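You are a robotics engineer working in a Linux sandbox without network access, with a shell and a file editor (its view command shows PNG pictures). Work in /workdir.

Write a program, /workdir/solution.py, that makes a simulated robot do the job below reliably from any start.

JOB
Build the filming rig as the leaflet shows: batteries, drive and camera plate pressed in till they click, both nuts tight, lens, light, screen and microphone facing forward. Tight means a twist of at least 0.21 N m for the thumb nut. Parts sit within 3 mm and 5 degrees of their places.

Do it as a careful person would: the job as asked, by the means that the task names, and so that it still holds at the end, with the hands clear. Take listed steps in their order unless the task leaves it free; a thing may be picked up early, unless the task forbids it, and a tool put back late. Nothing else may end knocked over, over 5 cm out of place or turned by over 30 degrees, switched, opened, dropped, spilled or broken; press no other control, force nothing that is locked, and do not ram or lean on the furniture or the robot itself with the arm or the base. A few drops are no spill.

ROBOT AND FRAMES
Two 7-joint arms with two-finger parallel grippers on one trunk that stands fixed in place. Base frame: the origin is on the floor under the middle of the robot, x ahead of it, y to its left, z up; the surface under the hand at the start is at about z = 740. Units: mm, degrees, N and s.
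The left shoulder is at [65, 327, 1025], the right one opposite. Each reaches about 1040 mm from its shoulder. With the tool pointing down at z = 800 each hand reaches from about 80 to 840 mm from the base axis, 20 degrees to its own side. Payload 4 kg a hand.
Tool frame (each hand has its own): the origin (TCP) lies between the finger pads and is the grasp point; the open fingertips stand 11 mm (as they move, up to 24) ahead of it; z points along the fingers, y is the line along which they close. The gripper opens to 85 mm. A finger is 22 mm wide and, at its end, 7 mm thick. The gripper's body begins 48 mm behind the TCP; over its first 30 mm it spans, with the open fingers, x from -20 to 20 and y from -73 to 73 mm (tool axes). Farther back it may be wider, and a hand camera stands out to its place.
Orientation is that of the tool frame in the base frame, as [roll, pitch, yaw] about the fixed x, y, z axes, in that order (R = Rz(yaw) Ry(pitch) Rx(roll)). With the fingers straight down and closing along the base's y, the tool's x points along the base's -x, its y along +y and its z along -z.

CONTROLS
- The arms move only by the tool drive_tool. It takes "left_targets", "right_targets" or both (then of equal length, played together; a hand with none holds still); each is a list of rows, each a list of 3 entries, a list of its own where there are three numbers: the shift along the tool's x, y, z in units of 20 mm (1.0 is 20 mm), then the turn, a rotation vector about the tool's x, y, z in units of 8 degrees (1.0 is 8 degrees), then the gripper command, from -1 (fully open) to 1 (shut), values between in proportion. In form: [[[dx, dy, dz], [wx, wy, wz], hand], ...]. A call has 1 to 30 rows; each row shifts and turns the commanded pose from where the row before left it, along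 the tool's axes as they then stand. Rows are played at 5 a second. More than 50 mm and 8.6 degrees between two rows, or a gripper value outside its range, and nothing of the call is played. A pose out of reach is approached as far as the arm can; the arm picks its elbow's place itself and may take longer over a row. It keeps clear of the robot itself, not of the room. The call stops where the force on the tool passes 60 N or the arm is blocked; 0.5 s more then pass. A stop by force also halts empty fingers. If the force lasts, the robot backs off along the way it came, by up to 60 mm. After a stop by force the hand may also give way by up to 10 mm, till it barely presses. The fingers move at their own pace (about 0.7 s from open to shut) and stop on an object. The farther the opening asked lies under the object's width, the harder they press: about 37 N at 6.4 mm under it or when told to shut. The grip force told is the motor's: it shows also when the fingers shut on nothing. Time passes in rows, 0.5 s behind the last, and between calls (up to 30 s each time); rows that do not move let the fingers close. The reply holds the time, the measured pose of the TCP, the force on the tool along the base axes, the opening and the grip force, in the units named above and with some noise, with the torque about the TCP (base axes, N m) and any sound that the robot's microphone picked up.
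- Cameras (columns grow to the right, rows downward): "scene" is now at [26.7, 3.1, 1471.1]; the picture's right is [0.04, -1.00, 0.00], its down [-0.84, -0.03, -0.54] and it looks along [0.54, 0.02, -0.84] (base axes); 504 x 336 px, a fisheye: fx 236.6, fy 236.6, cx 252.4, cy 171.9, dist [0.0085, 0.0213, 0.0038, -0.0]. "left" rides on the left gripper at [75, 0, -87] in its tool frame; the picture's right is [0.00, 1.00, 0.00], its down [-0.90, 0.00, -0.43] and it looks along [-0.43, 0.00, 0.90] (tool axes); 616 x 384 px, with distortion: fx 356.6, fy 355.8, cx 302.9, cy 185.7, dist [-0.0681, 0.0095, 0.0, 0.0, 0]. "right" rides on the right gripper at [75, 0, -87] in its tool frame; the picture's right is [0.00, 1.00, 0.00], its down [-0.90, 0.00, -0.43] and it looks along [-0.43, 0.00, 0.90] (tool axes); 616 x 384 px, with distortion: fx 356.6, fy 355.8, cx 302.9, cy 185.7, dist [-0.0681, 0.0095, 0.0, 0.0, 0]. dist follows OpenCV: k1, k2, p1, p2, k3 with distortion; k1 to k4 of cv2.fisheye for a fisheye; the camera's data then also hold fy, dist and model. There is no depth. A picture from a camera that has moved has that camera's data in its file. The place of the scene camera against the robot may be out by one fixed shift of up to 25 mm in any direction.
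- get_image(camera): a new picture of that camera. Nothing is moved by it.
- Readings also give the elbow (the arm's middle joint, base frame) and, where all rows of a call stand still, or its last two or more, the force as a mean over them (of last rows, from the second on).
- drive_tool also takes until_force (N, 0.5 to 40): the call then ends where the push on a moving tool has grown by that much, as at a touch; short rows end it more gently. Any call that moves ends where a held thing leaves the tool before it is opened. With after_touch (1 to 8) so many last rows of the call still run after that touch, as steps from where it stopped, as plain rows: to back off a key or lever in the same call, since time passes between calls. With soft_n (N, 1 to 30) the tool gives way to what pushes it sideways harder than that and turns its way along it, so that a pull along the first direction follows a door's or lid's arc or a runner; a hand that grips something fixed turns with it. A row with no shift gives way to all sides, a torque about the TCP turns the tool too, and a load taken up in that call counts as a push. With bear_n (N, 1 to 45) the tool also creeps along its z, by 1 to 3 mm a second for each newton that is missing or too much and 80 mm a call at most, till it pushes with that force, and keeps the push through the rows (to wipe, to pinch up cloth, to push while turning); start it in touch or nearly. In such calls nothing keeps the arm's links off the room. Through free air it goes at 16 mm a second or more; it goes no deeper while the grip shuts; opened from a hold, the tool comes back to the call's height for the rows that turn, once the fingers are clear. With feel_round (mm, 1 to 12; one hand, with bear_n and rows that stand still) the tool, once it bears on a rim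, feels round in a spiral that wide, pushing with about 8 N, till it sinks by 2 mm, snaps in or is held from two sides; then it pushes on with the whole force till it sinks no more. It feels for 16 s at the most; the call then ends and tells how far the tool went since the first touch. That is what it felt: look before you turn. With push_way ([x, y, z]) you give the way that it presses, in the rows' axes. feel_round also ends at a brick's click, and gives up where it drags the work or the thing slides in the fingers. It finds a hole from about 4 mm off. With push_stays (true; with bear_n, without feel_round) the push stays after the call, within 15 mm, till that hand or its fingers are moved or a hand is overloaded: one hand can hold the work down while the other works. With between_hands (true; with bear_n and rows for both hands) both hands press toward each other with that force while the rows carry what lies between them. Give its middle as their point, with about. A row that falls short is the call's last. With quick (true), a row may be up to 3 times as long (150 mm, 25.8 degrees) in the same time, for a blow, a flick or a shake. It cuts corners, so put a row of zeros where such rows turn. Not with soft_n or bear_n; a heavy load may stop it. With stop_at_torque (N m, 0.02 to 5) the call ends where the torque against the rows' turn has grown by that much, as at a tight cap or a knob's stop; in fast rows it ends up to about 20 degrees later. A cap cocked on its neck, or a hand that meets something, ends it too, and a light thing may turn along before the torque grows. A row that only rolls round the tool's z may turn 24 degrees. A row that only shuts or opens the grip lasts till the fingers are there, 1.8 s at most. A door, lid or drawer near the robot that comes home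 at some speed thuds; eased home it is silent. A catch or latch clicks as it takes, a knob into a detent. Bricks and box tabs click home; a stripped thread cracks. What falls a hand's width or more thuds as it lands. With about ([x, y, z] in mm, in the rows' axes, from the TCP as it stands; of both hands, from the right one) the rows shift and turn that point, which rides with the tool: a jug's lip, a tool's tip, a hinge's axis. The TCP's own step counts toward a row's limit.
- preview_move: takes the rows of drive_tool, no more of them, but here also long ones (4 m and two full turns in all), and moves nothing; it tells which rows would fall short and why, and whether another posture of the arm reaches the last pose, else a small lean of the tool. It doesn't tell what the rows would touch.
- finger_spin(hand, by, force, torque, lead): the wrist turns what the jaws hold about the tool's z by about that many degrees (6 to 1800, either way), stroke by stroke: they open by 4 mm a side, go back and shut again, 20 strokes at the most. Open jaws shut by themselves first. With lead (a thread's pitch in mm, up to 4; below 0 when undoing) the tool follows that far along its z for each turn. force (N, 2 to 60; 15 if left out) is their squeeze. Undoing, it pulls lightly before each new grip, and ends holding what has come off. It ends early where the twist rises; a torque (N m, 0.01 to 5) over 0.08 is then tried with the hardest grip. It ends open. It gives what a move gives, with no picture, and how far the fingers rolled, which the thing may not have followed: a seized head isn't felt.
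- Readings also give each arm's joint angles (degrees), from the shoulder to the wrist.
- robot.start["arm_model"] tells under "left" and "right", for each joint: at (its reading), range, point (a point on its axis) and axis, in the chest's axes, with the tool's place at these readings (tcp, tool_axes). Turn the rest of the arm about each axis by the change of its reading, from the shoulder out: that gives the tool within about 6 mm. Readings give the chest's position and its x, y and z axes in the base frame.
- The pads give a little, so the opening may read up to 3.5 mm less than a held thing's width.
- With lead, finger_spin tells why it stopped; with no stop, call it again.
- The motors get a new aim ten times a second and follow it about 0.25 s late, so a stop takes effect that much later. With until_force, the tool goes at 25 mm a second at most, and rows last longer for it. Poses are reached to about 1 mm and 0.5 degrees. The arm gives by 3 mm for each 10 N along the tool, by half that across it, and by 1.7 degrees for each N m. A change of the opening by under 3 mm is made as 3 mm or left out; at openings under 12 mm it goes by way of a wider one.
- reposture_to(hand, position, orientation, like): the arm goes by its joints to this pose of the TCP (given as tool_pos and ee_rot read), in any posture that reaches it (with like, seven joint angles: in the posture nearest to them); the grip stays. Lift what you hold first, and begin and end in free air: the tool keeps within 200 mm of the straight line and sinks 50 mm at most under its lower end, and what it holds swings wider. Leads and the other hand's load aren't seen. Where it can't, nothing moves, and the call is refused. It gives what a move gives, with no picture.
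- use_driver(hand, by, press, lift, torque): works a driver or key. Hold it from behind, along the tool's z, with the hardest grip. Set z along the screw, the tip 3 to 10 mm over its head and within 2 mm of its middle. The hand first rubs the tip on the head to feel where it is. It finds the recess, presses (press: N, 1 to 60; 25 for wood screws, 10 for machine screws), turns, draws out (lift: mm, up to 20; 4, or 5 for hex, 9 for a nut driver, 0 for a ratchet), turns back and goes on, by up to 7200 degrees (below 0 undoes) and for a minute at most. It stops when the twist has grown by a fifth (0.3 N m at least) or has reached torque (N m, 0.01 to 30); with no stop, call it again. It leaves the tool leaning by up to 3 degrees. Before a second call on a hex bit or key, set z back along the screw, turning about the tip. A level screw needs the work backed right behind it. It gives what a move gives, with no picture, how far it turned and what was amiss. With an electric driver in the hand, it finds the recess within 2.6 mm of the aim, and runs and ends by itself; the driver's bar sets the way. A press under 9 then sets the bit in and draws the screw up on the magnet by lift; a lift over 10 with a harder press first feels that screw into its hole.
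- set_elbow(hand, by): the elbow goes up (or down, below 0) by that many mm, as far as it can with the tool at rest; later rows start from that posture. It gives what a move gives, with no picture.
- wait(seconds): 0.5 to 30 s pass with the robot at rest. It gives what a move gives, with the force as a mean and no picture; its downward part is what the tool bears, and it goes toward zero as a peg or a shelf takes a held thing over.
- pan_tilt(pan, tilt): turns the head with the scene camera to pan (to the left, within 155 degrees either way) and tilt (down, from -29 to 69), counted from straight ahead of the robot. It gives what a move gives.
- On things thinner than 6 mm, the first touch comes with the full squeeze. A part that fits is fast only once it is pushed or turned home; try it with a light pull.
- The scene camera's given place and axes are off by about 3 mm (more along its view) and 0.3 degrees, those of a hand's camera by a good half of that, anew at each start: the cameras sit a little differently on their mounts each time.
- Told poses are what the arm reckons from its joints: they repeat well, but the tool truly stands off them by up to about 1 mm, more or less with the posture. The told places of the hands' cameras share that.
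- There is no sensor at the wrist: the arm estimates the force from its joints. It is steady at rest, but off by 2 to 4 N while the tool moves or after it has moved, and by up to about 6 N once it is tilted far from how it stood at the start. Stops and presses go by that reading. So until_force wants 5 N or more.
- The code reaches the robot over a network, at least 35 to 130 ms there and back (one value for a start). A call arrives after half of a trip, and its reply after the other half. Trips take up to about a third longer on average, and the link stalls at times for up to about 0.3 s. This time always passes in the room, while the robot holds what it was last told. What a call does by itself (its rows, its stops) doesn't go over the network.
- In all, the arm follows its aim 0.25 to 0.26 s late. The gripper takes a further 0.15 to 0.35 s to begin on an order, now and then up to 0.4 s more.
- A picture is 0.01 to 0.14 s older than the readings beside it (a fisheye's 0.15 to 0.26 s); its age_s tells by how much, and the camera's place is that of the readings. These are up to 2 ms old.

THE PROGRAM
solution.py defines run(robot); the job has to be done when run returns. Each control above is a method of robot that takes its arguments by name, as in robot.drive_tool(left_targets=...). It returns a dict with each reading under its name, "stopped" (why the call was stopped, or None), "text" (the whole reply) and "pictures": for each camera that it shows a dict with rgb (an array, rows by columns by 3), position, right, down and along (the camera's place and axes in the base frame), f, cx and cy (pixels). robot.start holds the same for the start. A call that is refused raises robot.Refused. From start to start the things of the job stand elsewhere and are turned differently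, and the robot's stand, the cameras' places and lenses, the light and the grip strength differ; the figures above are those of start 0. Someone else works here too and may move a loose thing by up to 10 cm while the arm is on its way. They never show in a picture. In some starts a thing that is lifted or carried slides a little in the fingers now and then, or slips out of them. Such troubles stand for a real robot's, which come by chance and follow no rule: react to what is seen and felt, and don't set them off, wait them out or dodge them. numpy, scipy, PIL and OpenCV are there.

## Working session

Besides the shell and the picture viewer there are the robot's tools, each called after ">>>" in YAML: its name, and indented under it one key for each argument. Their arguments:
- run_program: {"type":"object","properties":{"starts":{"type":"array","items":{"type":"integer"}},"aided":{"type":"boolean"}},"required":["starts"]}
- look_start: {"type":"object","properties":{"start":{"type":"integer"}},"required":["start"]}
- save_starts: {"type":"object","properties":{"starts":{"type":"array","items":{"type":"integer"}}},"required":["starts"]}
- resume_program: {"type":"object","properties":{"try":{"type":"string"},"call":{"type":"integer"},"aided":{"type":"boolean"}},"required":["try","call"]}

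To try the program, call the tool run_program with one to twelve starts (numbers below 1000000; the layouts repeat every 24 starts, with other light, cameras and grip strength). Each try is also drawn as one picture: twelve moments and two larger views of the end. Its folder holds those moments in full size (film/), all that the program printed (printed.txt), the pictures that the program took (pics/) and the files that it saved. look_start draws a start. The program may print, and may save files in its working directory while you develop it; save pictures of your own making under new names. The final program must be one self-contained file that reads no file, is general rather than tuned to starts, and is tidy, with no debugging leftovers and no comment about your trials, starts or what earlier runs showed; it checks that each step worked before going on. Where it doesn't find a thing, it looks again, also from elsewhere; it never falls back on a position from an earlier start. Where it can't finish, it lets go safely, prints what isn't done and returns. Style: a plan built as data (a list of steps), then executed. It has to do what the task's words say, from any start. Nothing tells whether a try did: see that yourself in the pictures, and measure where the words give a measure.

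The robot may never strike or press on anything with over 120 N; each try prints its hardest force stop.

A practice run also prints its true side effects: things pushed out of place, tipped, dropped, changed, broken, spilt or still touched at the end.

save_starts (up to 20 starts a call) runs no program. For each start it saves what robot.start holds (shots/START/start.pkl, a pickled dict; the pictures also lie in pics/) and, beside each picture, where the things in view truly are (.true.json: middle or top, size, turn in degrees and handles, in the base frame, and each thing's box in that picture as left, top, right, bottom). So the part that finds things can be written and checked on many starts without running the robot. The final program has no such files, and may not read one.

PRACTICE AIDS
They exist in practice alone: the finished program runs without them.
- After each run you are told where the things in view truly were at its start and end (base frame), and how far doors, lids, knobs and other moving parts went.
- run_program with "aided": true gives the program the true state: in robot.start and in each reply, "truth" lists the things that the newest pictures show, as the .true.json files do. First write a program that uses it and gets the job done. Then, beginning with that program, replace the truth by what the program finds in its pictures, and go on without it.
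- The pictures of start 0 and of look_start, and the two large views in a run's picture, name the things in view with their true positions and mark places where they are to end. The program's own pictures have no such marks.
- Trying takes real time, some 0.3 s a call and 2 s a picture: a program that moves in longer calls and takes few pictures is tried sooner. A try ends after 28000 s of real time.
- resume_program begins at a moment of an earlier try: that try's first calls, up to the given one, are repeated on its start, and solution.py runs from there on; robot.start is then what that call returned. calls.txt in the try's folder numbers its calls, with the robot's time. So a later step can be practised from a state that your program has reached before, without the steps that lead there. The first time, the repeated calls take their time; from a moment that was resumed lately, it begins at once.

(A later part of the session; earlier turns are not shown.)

```bash
cd /workdir; ls; ls runs | tail -20; wc -l src/*; grep -h 'TWIST\|TORQUE' runs/015_*/log.txt | cut -c1-220 | head -60
```

```text
dev
pics
runs
shots
solution.py
src
start0
013_start49
013_start51
013_start57
013_start59
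013_start61
013_start70
014_start53
014_start54
014_start56
014_start60
014_start63
014_start64
015_start53
015_start54
015_start56
015_start60
015_start63
015_start64
015_start65
015_start67
  102 src/a_geometry.py
  182 src/b_shapes.py
  246 src/c_parts.py
  266 src/d_sight.py
  217 src/e_find.py
  178 src/f_motion.py
  147 src/g_plan.py
  216 src/h_handle.py
  327 src/i_build.py
 1881 total
757 1500s TWIST 1 0.5 0.23
759 1503s TWIST 2 2.0 0.26
761 1505s TWIST 3 3.0 0.31
763 1507s TWIST 4 4.0 0.08
765 1509s TWIST 6 6.0 0.17
767 1511s TWIST 8 8.0 0.25
769 1514s TWIST 0 0.8 -0.06
770 1526s TORQUE 0.45 (1.0, True) the twist at the wrist rose to the torque asked for []
771 1557s TORQUE 0.6 (106.0, True) the twist at the wrist rose to the torque asked for []
772 1585s TORQUE 0.8 (180.0, False) None []
773 1614s TORQUE 1.1 (180.0, False) None []
774 1634s TORQUE 1.6 (180.0, False) None []
855 1650s TWIST 1 0.6 0.0
857 1651s TWIST 2 2.2 0.22
859 1653s TWIST 3 2.7 0.15
861 1655s TWIST 4 4.0 0.39
863 1657s TWIST 6 5.7 0.27
865 1659s TWIST 8 8.2 0.22
867 1661s TWIST 0 1.2 -0.23
868 1672s TORQUE 0.45 (1.0, True) the twist at the wrist rose to the torque asked for []
869 1683s TORQUE 0.6 (180.0, False) None []
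870 1709s TORQUE 0.8 (180.0, False) None []
871 1735s TORQUE 1.1 (180.0, False) None []
872 1761s TORQUE 1.6 (180.0, False) None []
630 1311s TWIST 1 0.4 0.36
632 1313s TWIST 2 1.8 0.45
634 1315s TWIST 3 3.1 0.5
636 1317s TWIST 4 4.0 0.42
638 1319s TWIST 6 6.0 0.09
640 1321s TWIST 8 8.1 0.23
642 1323s TWIST 0 0.9 -0.06
643 1335s TORQUE 0.45 (1.0, True) the twist at the wrist rose to the torque asked for []
644 1370s TORQUE 0.6 (107.0, True) the twist at the wrist rose to the torque asked for []
645 1390s TORQUE 0.8 (180.0, False) None []
646 1411s TORQUE 1.1 (180.0, False) None []
647 1439s TORQUE 1.6 (180.0, False) None []
510 1056s TWIST 1 0.8 0.23
512 1057s TWIST 2 1.9 0.37
514 1059s TWIST 3 3.1 0.47
516 1061s TWIST 4 3.7 0.59
518 1063s TWIST 6 6.0 0.57
520 1065s TWIST 8 8.1 0.58
522 1067s TWIST 0 0.9 -0.25
523 1103s TORQUE 0.45 (148.0, True) the twist at the wrist rose to the torque asked for []
524 1123s TORQUE 0.6 (180.0, False) None []
525 1152s TORQUE 0.8 (180.0, False) None []
526 1171s TORQUE 1.1 (180.0, False) None []
527 1191s TORQUE 1.6 (180.0, False) None []
423 891s TWIST 1 0.5 0.27
425 893s TWIST 2 2.0 0.16
427 894s TWIST 3 2.8 0.37
429 896s TWIST 4 4.1 0.32
431 898s TWIST 6 6.2 0.25
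433 900s TWIST 8 7.8 0.23
435 902s TWIST 0 0.7 0.0
436 916s TORQUE 0.45 (28.0, True) the twist at the wrist rose to the torque asked for []
437 938s TORQUE 0.6 (180.0, False) None []
626 1302s TWIST 1 0.6 0.49
628 1305s TWIST 2 2.0 0.5
630 1307s TWIST 3 2.9 0.5
```

```bash
cd /workdir; cat dev/torque_test.py dev/stress.py dev/spy.py dev/S.sh; cat src/i_build.py
```

```text
_spin=Arm.spin
def w(s,d,t,l):
    r=_spin(s,d,t,l);s.nt=getattr(s,'nt',0)+r[1] if r[1] else 0
    if s.nt==2 and 'tt' not in SPY.__dict__:
        SPY.tt=1;s.set_opening(0);base=s.aim=s.pose
        for a in (1,2,3,4,6,8,0):
            s.line(base@turn(a*Z));s.play([s.row()]*3);log('TWIST',a,turn_of(inverse(base)@s.pose)[2].round(1),s.reading('torque')[2])
        for q in (0.45,0.6,0.8,1.1,1.6):
            log('TORQUE',q,_spin(s,180,q,l),s.reply['stopped'],re.findall('heard.*',s.reply['text']))
    return r
Arm.spin=w
ATTEMPTS=7
del PLAN[9],PLAN[1]
_take=Handler.take;DROPPED=set()
def w(s,t):
    _take(s,t);a=s.arm;p=a.load
    if not p or p.kind in DROPPED: return
    DROPPED.add(p.kind);rng=np.random.default_rng(int(abs(a.pose[0,3])*100))
    if rng.random()>(1 if p.kind is FILTER else .15 if p.kind in(BAR,NUT) else .5): return
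    log('DROP',p.kind.name)
    if rng.random()<.4: a.move(within_reach(a.hand,shift(z=90)@a.aim));a.set_opening(a.width+20)
    else:
        s.climb();d=unit((s.bench.board[:3,3]-a.aim[:3,3])*[1,1,0]);a.opening=min(a.width+20,85);a.line(shift(*(120*d))@a.aim,stride=20)
    a.set_opening(0);raise Setback('dropped')
Handler.take=w
_co2=Builder.carry_out
def w(s,step):
    try: _co2(s,step)
    except (Setback,StopIteration) as e:
        log('FAILED',step.title,repr(e));s.recover()
        if s.arm.load: s.set_down()
Builder.carry_out=w
def print(*a): log('PRINT',*a)
import pickle,time,os,sys,traceback,builtins
np.set_printoptions(precision=1,suppress=True,linewidth=200)
KN={'rig base':BASE,'rig battery':BATTERY,'video drive':DRIVE,'camera plate':PLATE,'video camera':CAMERA,'wooden grip':GRIP,'top bar':BAR,'thumb nut':NUT,'video light':LIGHT,'sound receiver':RECEIVER,'microphone cradle':CRADLE,'warm filter':FILTER,'microphone':MICROPHONE}
SPY=None
def log(*a):
    with open('log.txt','a') as f: builtins.print(f"{SPY.n} {SPY.last['clock']:.0f}s",*a,file=f)
def print(*a): builtins.print(*a);log('PRINT',*a)
def stack(): return '>'.join(f.name for f in traceback.extract_stack()[:-2] if f.name not in('<module>','run','f','w','command','play','<genexpr>','line','move','main','carry_out','bring','fetch','highest','real_run') and 'solution' in f.filename)
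class Spy:
    def __init__(s,r): s.r=r;s.start=r.start;s.Refused=r.Refused;s.shots=[];s.last=r.start;s.tag='';s.n=0;s.T=[]
    def __getattr__(s,n):
        def f(**k):
            t=time.time();s.n+=1
            try: d=getattr(s.r,n)(**k)
            except s.Refused: log('   REFUSED',stack(),{a:np.round(b).tolist() if isinstance(b,list) and len(b)<8 and 'targets' not in a else str(b)[:20] for a,b in k.items()});raise
            if n=='get_image':
                p=dict(d['pictures'][k['camera']]);p.update(truth=d.get('truth'),cam=k['camera'],tag=s.tag,where=stack(),n=s.n,read={k:v for k,v in s.last.items() if k not in('pictures','text','truth','arm_model')},
                  parts=[(q.kind.name,q.pose,q.in_rig,q.grasp and (q.grasp.tool,q.grasp.width)) for q in s.b.bench.parts],mount=s.b.arms[k['camera']].mount,board=(s.b.bench.board,s.b.bench.half))
                with open('shots.pk','ab') as g: pickle.dump(p,g)
                s.shots.append(0);s.T0=s.T;s.T=d.get('truth') or [];log('   shot',len(s.shots)-1,stack())
            else:
                s.last=d;h=k.get('hand') or ('left' if 'left_targets' in k else 'right')
                with open('text.txt','a') as g: builtins.print(s.n,d['clock'],stack(),h[0],n[:6],*[f'{a}={len(b) if "targets" in a else b}' for a,b in k.items() if a not in('hand','position','orientation','like','push_way')],np.array(d[h+'_tool_pos']),np.array(d[h+'_ee_rot']),'F',np.array(d[h+'_contact_force']),'w',d[h+'_grip_width'],*(['Tz',d[h+'_torque'][2]] if 'screw' in stack() else []),np.int32(d[h+'_joint angles']),(d['stopped'] or '')[:110],*re.findall('heard.*|fingers rolled.*|.*felt.*|.*first touch.*',d['text']),f'{time.time()-t:.0f}',file=g)
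            return d
        return f
def terr(K,P):
    T=[t for t in SPY.T if KN.get(t['name']) is K]
    if P is None or not T: return ''
    m=apply(P,K.shape.middle);t=min(T,key=lambda t:norm(m-t['centre']));dy=wrap(heading(P[:3,0])-t['yaw']) if K is not MICROPHONE else wrap(heading(P[:3,1])-90-t['yaw'])
    if K.reversible: dy=wrap(2*dy)/2
    return f"err {m-t['centre']} yaw {0 if K.round_about is Z else dy:.1f} tilt {K.tilt(P):.1f}/{t['tilt']}"
def wrapm(c,n,after):
    o=getattr(c,n)
    def w(*a,**k):
        t=time.process_time();r=o(*a,**k)
        try: after(r,time.process_time()-t,*a,**k)
        except Exception as e: log('SPYERR',n,repr(e))
        return r
    setattr(c,n,w)
def lean(T): return None if T is None else round(angle_between(T[:3,2],-Z))
wrapm(Bench,'refine',lambda r,t,b,v,p,q: 'seek' in stack() or log('   judge',p.kind.name,round(r[0],2),apply(r[1],p.kind.shape.middle),round(p.kind.tilt(r[1])),terr(p.kind,r[1])))
wrapm(Bench,'seek',lambda r,t,b,v,p,q: log('   seek',p.kind.name,round(r[0],2),r[1] is not None and (apply(r[1],p.kind.shape.middle),round(p.kind.tilt(r[1]))),terr(p.kind,r[1]),f'{t:.0f}s'))
wrapm(Bench,'fit_rig',lambda r,t,b,*a: log('   rig',round(r[0],2),apply(r[1],b.base.pose[:3,3]),round(heading((r[1]@b.base.pose)[:,0]),2),terr(BASE,r[1]@b.base.pose)))
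wrapm(Bench,'find_board',lambda r,t,b,v: log('   board',b.board[:3,3],turn_of(b.board)[2].round(1),b.half))
wrapm(Planner,'transfer',lambda r,t,p,s0,g,*a: 'stopover' in stack() or log('   plan',p.kind.name,len(g.poses),round(r.cost,1),r.hand,r.grasp and (r.grasp.width,r.grasp.cost,lean(r.grasp.tool),lean(r.pick.tool),round(r.pick.cost),r.pick.opening),f'{t:.1f}s'))
wrapm(Handler,'calibrate_camera',lambda r,t,s,h,v: log('   mount',h,s.arm.mount[:3,3],turn_of(s.arm.mount).round(2).tolist()))
wrapm(Builder,'lower',lambda r,t,s,st,g,e: log('   lower',r,round(e,1),s.arm.pose[:3,3]-g[:3,3]))
wrapm(Builder,'press_top',lambda r,t,s,*a: log('   press_top',round(r,1),s.arm.clicked))
SC=[]
_scored=scored
def scored(*a,**k):
    r=_scored(*a,**k);SC.append(r);del SC[:-40]
    if sys._getframe(1).f_code.co_name in('screw_down','follow_rig') or stack().endswith('inspect'):
        K=[K for K in KIT if K.shape is a[1]][0];log('   fit',stack(),K.name,round(r[0],2),(inverse(a[2])@r[1])[:3,3],turn_of(inverse(a[2])@r[1]),terr(K,r[1]))
    return r
_ls=Handler.load_is_steady
def w(s,v):
    p=s.arm.load;g=p.grasp;b=copy.copy(v);b.blockers=v.blockers[:1];F=lambda: round(fit([b],[(g.appearance,p.pose)],(),(.01,)*6,(0.5,),v.tool)[1],2)
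    f=F();r=_ls(s,v);d=inverse(v.tool)@p.pose@g.tool
    log('   held' if r else '   SLID',p.kind.name,f,F(),apply(d,Z*10)-Z*10,turn_of(d),terr(p.kind,p.pose));return r
Handler.load_is_steady=w
_co=Builder.carry_out
def w(s,step):
    SPY.b=s;SPY.tag=step.title;log('STEP',step.title);_co(s,step)
Builder.carry_out=w
real_run=run
def run(robot):
    global SPY
    SPY=Spy(robot);t=time.time()
    try: real_run(SPY)
    except Exception as e: log(traceback.format_exc());builtins.print('CRASH',repr(e)[:100])
    d=robot.get_image(camera='scene');pickle.dump(d.get('truth'),open('end.pkl','wb'))
    log('END',round(time.time()-t),'cpu',round(time.process_time()))
S() { sed 's/  */ /g; s/\[ /[/g; s/drive_ //; s/\(left\|right\)_targets=/n/; s/array//' | cut -c1-${1:-200}; }
export OMP_NUM_THREADS=1
T() { awk -v a=$2 -v b=$3 '$1>=a && $1<=b' /workdir/runs/$1/text.txt | sed 's/stopped in row \([0-9]*\) ([a-z]* hand): the force on the tool changed.*/TOUCH\1/; s/; the commanded pose.*//' | S ${4:-170}; }
L() { grep -v ' shot ' /workdir/runs/$1/log.txt | awk -v a=$2 -v b=$3 '$1>=a && $1<=b' | S ${4:-140}; }


# ---------------------------------------------------------------------------- building

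ATTEMPTS = 16
STOPOVER_COST = 50.0
CLICK_FORCE = 44.0
NUT_TORQUE, NUT_PITCH, NUT_TRAVEL, FIRST_STROKE = 0.32, 1.25, 7.5, 250.0


@dataclass
class Step:
    """One step of the leaflet: a part goes straight down onto a host and is then finished.

    The part meets its host at entry mm over its seat, and is lowered to proud mm over it.
    """
    title: str
    kind: Kind
    host: Kind
    seat: tuple
    entry: float
    proud: float
    finish: Callable


class Builder(Handler):
    """Carries out the steps."""

    def host(self, step):
        return next(part for part in self.bench.rig if part.kind is step.host)

    def seat(self, step):
        return self.host(step).pose @ shift(*step.seat)

    def target(self, step):
        """The seat, or the way into it from where the part may be let go if the fingers have no room."""
        if step.kind is NUT:
            return Target([self.seat(step) @ shift(z=NUT_TRAVEL)], [0], 20, lean=5, roll=FIRST_STROKE)
        heights = np.linspace(0, max(0.65 * step.entry, step.proud + 3), 6)
        return Target([self.seat(step) @ shift(z=height) for height in heights], 8 * np.sqrt(heights), step.entry + 10)

    def height_over_seat(self, step, pose):
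        """How high a part stands over its seat; infinite if it is not in line with it."""
        kind, seat = step.kind, self.seat(step)
        offset = inverse(seat) @ kind.nearest(pose, seat)
        way, axis = apply(offset, kind.shape.middle) - kind.shape.middle, kind.round_about
        angle = norm(turn_of(offset)) if axis is None else angle_between(offset[:3, :3] @ axis, axis)
        return abs(way[2]) if norm(way[:2]) < 3 and angle < 5 else np.inf

    def loose(self, step):
        return [part for part in self.bench.parts
                if part.kind is step.kind and part.pose is not None and not (part.in_rig or part.grasp)]

    def carry_out(self, step):
        """Works at a step till it is done, looking the bench over again after each setback."""
        upset, stopovers = self.bench.stands is None, 0
        for attempt in range(1, ATTEMPTS + 1):
            try:
                if upset:
                    self.recover()
                    self.survey()
                upset = False
                part = next((p for p in self.loose(step) if self.height_over_seat(step, p.pose) < step.entry + 2), None)
                part = part or self.bring(step, STOPOVER_COST * (1 + 3 * stopovers))
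                if part:
                    step.finish(self, step, part)
                    part.in_rig = True
                    return
                stopovers += 1
            except Setback as setback:
                print(f'{step.title}: {setback}')
                upset = True
                if attempt == ATTEMPTS:
                    raise
        raise Setback(f'the {step.kind.name} could not be brought to its seat')

    def fetch(self, step, stopover_cost):
        """Takes a part for a step. Returns where it has to stop over first, if anywhere."""
        planners = [Planner(self.bench, part) for part in self.loose(step)]
        if not planners:
            raise Setback(f'no {step.kind.name} is in sight')
        seat = self.target(step)
        side, stopover = unit((self.seat(step) - self.bench.base.pose)[:2, 3]), None
        best = min((planner.transfer(planner.part.pose, seat) for planner in planners),
                   key=lambda way: way.cost - (way.part.pose[:2, 3] @ side / 10 if way.part else 0))
        for planner in planners if best.cost > stopover_cost + 70 else ():
            place = planner.stopover(seat)
            transfer = planner.transfer(planner.part.pose, place)
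            transfer.cost += stopover_cost
            if transfer.cost < best.cost:
                best, stopover = transfer, place
        if best.part is None:
            raise Setback(f'the {step.kind.name} lies where it cannot be gripped')
        self.take(best)
        return stopover

    def bring(self, step, stopover_cost):
        """Returns a part that is lowered into its seat and still held, or None if it lies on the board yet."""
        loaded = [hand for hand, arm in self.arms.items() if arm.load]
        stopover = None if loaded else self.fetch(step, stopover_cost)
        part = self.use(loaded[0]).load if loaded else self.arm.load
        if not part or stopover is None and self.insert(step, part):
            return part
        self.set_down(stopover or Planner(self.bench, part).stopover(self.target(step)))
        return None

    def insert(self, step, part):
        """Lines the held part up by sight and lowers it; tells whether it went in."""
        arm, host, misses = self.arm, self.host(step), 0

        def goal(height):
            return shift(z=height) @ host.pose @ on_host @ part.grasp.tool

        for _ in range(7):
            tool = Planner(self.bench, part).reach(arm.hand, self.target(step), part.grasp).tool
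            if tool is None or misses == 2:
                break
            early = self.height_over_seat(step, tool @ inverse(part.grasp.tool))
            on_host = inverse(host.pose) @ shift(z=-early) @ tool @ inverse(part.grasp.tool)
            self.fly_over(within_reach(arm.hand, goal(step.entry + 20)))
            if not self.check_approach():
                continue
            self.come_down(within_reach(arm.hand, goal(step.entry + 20)))
            if not self.check_approach(host):
                continue
            arm.settle(goal(step.entry + 8))
            if self.lower(step, goal(0), early):
                return True
            misses += 1
        return False

    def check_approach(self, host=None):
        """Renews the pose of the rig, and of a host with play in it, if they show. Tells whether the load is steady."""
        view, bench = self.look(), self.bench
        if sum(t.weight.sum() for t in trace([view], [part.body for part in bench.rig], (), 1)) > 40:
            support, move = bench.fit_rig([view])
            if support < 1.4 * PLAUSIBLE:
                raise Setback('the rig is not where it was')
            bench.move_rig(move)
            if host not in (None, bench.base):
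                host.pose = scored([view], *host.body, bench.bodies(host), freedom=HELD_FIRM, tolerances=FINE)[1]
        return self.load_is_steady(view)

    def lower(self, step, seated, early):
        """Lowers the load to early mm over its seat, feeling for the opening if it lands before that."""
        arm, enough = self.arm, max(step.proud, early) + 2.5
        inside = np.clip(step.entry - 4, enough, max(enough, 20))
        arm.clicked = False

        def height():
            return arm.pose[2, 3] - seated[2, 3]

        for search in ({}, {'feel_round': 2}, {'feel_round': 4}, None):
            drop = height() - early + 5
            arm.line(shift(z=-drop) @ arm.aim, stride=3 if drop < 40 else 5, until_force=TOUCH)
            if not arm.holds(arm.load.grasp.width):
                raise Setback(f'the {step.kind.name} slipped out of the fingers')
            if search is None or height() < enough:
                break
            arm.bear_down(18, **search)
            if height() < inside:
                break
        return height() < inside

    def inspect(self, step, part):
        """Draws the empty hand back, looks at the part twice and returns its height over the seat."""
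        arm = self.arm
        arm.move(shift(z=25) @ arm.aim, within_reach(arm.hand, shift(z=60) @ arm.aim), stride=26)
        arm.set_opening(max(arm.opening, 45))
        views = [self.look()]
        views += self.look_over(part, arm.aim)
        self.bench.move_rig(self.bench.fit_rig(views)[1])
        seated, left = (scored(views, part.kind.shape, guess, self.bench.bodies(part), freedom=SETTLED, tolerances=FINE)
                        for guess in (self.seat(step), part.kind.nearest(part.pose, self.seat(step))))
        score, pose = seated if seated[0] > 0.95 * left[0] else left
        part.pose = self.bench.faced(views, part, pose)
        height = self.height_over_seat(step, part.pose)
        if score < PLAUSIBLE or height > step.entry + 2:
            raise Setback(f'the {part.kind.name} is not seen in its place')
        return height

    def reach_over(self, part, grasps, opening):
        """Brings whichever empty hand suits best to just over one of several tool poses on a part."""
        planner, target = Planner(self.bench, part), Target([part.pose], [0], 20)
        hand, reach = min(((hand, planner.reach(hand, target, grasp)) for hand in SIDES for grasp in grasps),
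                          key=lambda option: option[1].cost + 10 * (option[0] != self.arm.hand))
        if reach.tool is None:
            raise Setback(f'the {part.kind.name} is out of reach')
        self.use(hand)
        self.fly_over(reach.tool)
        self.arm.set_opening(opening)
        self.come_down(shift(z=target.rise) @ reach.tool)
        return reach.tool

    def press_top(self, step, part, force):
        """Presses on a part with the shut fingers and returns the height over the seat that they feel."""
        body = part.kind.shape.solids[0]
        top = shift(*(body.middle + body.half * Z))
        part.pose = self.seat(step)
        gap = 16 if part.kind is GRIP else 0
        pokes = [Grasp(top @ pointing_down(yaw, lean) @ shift(z=-fingertip(gap)), gap)
                 for yaw in range(0, 360, 45) for lean in (0, -15, 15)]
        tool = self.reach_over(part, pokes, gap)
        self.arm.clicked = False
        self.arm.line(shift(z=-3) @ tool, stride=3, until_force=TOUCH)
        for share in (0.5, 1.0, 1.0):
            self.arm.bear_down(share * force)
        return self.arm.pose[2, 3] - tool[2, 3]

    def let_rest(self, step, part):
        if part.grasp:
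            self.let_go()
            if self.inspect(step, part) < 2.5:
                return
        self.press_top(step, part, 12)
        if self.inspect(step, part) > 3:
            raise Setback(f'the {part.kind.name} stands proud')

    def click_in(self, step, part):
        """Pushes the part home as it is held if the fingers are over its middle, else by pressing on its top."""
        arm, grasp = self.arm, part.grasp
        if grasp:
            tip = apply(inverse(part.kind.nearest(part.pose, self.seat(step))) @ part.pose @ grasp.tool, fingertip(grasp.width) * Z)
            if norm(tip[:2]) < 8 and arm.aim[2, 2] < -0.9:
                if tip[2] < step.entry + 1 and not arm.clicked:
                    arm.set_opening(grasp.width + 6)
                    arm.move(shift(z=self.seat(step)[2, 3] + step.entry + 5 - apply(arm.pose, fingertip(grasp.width) * Z)[2]) @ arm.aim)
                    arm.set_opening(0)
                for force, search in ((CLICK_FORCE / 2, {}), (CLICK_FORCE, {}), (CLICK_FORCE, {}), (CLICK_FORCE, {'feel_round': 2})):
                    if arm.holds(grasp.width) and not arm.clicked:
                        arm.bear_down(force, **search)
            self.let_go()
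            if self.inspect(step, part) < 2.5 and arm.clicked:
                return
        height = self.press_top(step, part, CLICK_FORCE)
        if height > (3 if self.arm.clicked else 1):
            raise Setback(f'the {part.kind.name} has not clicked')

    def start_thread(self):
        """Turns the held nut most of a turn onto its rod, and tries with a light pull whether it has caught."""
        arm = self.arm
        touch, axis = arm.pose, (arm.pose @ inverse(arm.load.grasp.tool))[:3, 3]
        stroke = np.array([0, 0, -1, 0, 0, -np.clip(spare_roll(arm.hand, arm.reading('joint angles')), 60, FIRST_STROKE)])
        arm.aim = touch
        arm.line(*(shift(z=-2) @ nudge(share * stroke, axis) @ touch for share in (0, 0.5, 1)), stop_at_torque=0.5)
        turned = placed([*arm.pose[:2, 3], touch[2, 3]], arm.pose)
        arm.line(shift(z=3) @ turned, stride=2)
        if arm.pose[2, 3] > touch[2, 3] + 1.2:
            self.set_down()
            raise Setback('the nut has not caught its thread')
        arm.move(shift(z=-1) @ turned)

    def screw_down(self, step, part):
        """Runs a nut down till the twist rises, and once more to be sure that it turns no further."""
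        pinch = part.kind.pinches[0]
        lift = 3.5 + fingertip(pinch.width)
        travel = NUT_TRAVEL if part.grasp else self.height_over_seat(step, part.pose)
        if part.grasp:
            self.start_thread()
        else:
            part.pose = self.seat(step) @ shift(z=travel)
            tool = self.reach_over(part, [Grasp(shift(z=lift) @ pointing_down(0), pinch.width)], pinch.width + 12)
            self.arm.move(tool, stride=3, until_force=TOUCH)
        arm, was_tight = self.arm, False
        part.grasp = arm.load = None
        for degrees in (360, 900, 900, 720, 720, 720, 720):
            rolled, tight = arm.spin(degrees, NUT_TORQUE, NUT_PITCH)
            travel = max(travel - NUT_PITCH * rolled / 360, 0)
            score, part.pose = scored([self.look()], part.kind.shape, self.seat(step) @ shift(z=travel),
                                      self.bench.bodies(part), freedom=SETTLED, tolerances=FINE)
            if score < PLAUSIBLE:
                raise Setback('the nut is not on its rod')
            if tight and was_tight:
                break
            was_tight = tight
            spot = [*part.pose[:2, 3], self.seat(step)[2, 3] + travel + lift]
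            arm.settle(placed(spot, pointing_down(heading(arm.pose[:, 0]))))
        else:
            raise Setback('the nut does not get tight')
        if self.inspect(step, part) > 2.5:
            raise Setback('the nut binds before it is down')

    def stand_clear(self):
        """Sets down what is still held and parks both arms."""
        for hand in (self.arm.hand, *SIDES):
            try:
                arm = self.use(hand)
                self.recover()
                if arm.load:
                    self.set_down()
                self.park()
            except Setback as setback:
                print(f'While standing clear: {setback}')


# ---------------------------------------------------------------------------- the plan
# Left and right are as seen from the rig's front, the side away from the batteries.

PLAN = [
    Step('press in the left battery', BATTERY, BASE, (-95, 46, 16), 8, 4.5, Builder.click_in),
    Step('press in the right battery', BATTERY, BASE, (-15, 46, 16), 8, 4.5, Builder.click_in),
    Step('press in the drive', DRIVE, BASE, (85, 50, 16), 13, 4.5, Builder.click_in),
    Step('press in the camera plate', PLATE, BASE, (0, -20, 16), 5, 4, Builder.click_in),
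    Step('set the camera on its plate', CAMERA, PLATE, (0, 0, 14), 7, 0.5, Builder.let_rest),
    Step('slide the left grip on', GRIP, BASE, (-110, -20, 16), 117, 1.5, Builder.let_rest),
    Step('slide the right grip on', GRIP, BASE, (110, -20, 16), 117, 1.5, Builder.let_rest),
    Step('lay the top bar on', BAR, BASE, (0, -20, 116), 17, 1.5, Builder.let_rest),
    Step('tighten the left thumb nut', NUT, BASE, (-110, -20, 124), 9, NUT_TRAVEL, Builder.screw_down),
    Step('tighten the right thumb nut', NUT, BASE, (110, -20, 124), 9, NUT_TRAVEL, Builder.screw_down),
    Step('stand the light in its shoe', LIGHT, BAR, (-60, 2.5, 8), 13, 1, Builder.let_rest),
    Step('stand the receiver in its shoe', RECEIVER, BAR, (0, 0, 8), 13, 1, Builder.let_rest),
    Step('stand the cradle in its shoe', CRADLE, BAR, (60, 0, 8), 13, 1, Builder.let_rest),
    Step('slide the filter into the light', FILTER, LIGHT, (0, -11.7, 26), 46, 1.5, Builder.let_rest),
    Step('lay the microphone in its cradle', MICROPHONE, CRADLE, (0, 0, 40), 15, 0.5, Builder.let_rest),
]


def run(robot):
    builder, remaining = Builder(robot), list(PLAN)
    try:
        while remaining:
            builder.carry_out(remaining[0])
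            remaining.pop(0)
    except Setback:
        print('Not done: ' + '; '.join(step.title for step in remaining))
    finally:
        builder.stand_clear()
```

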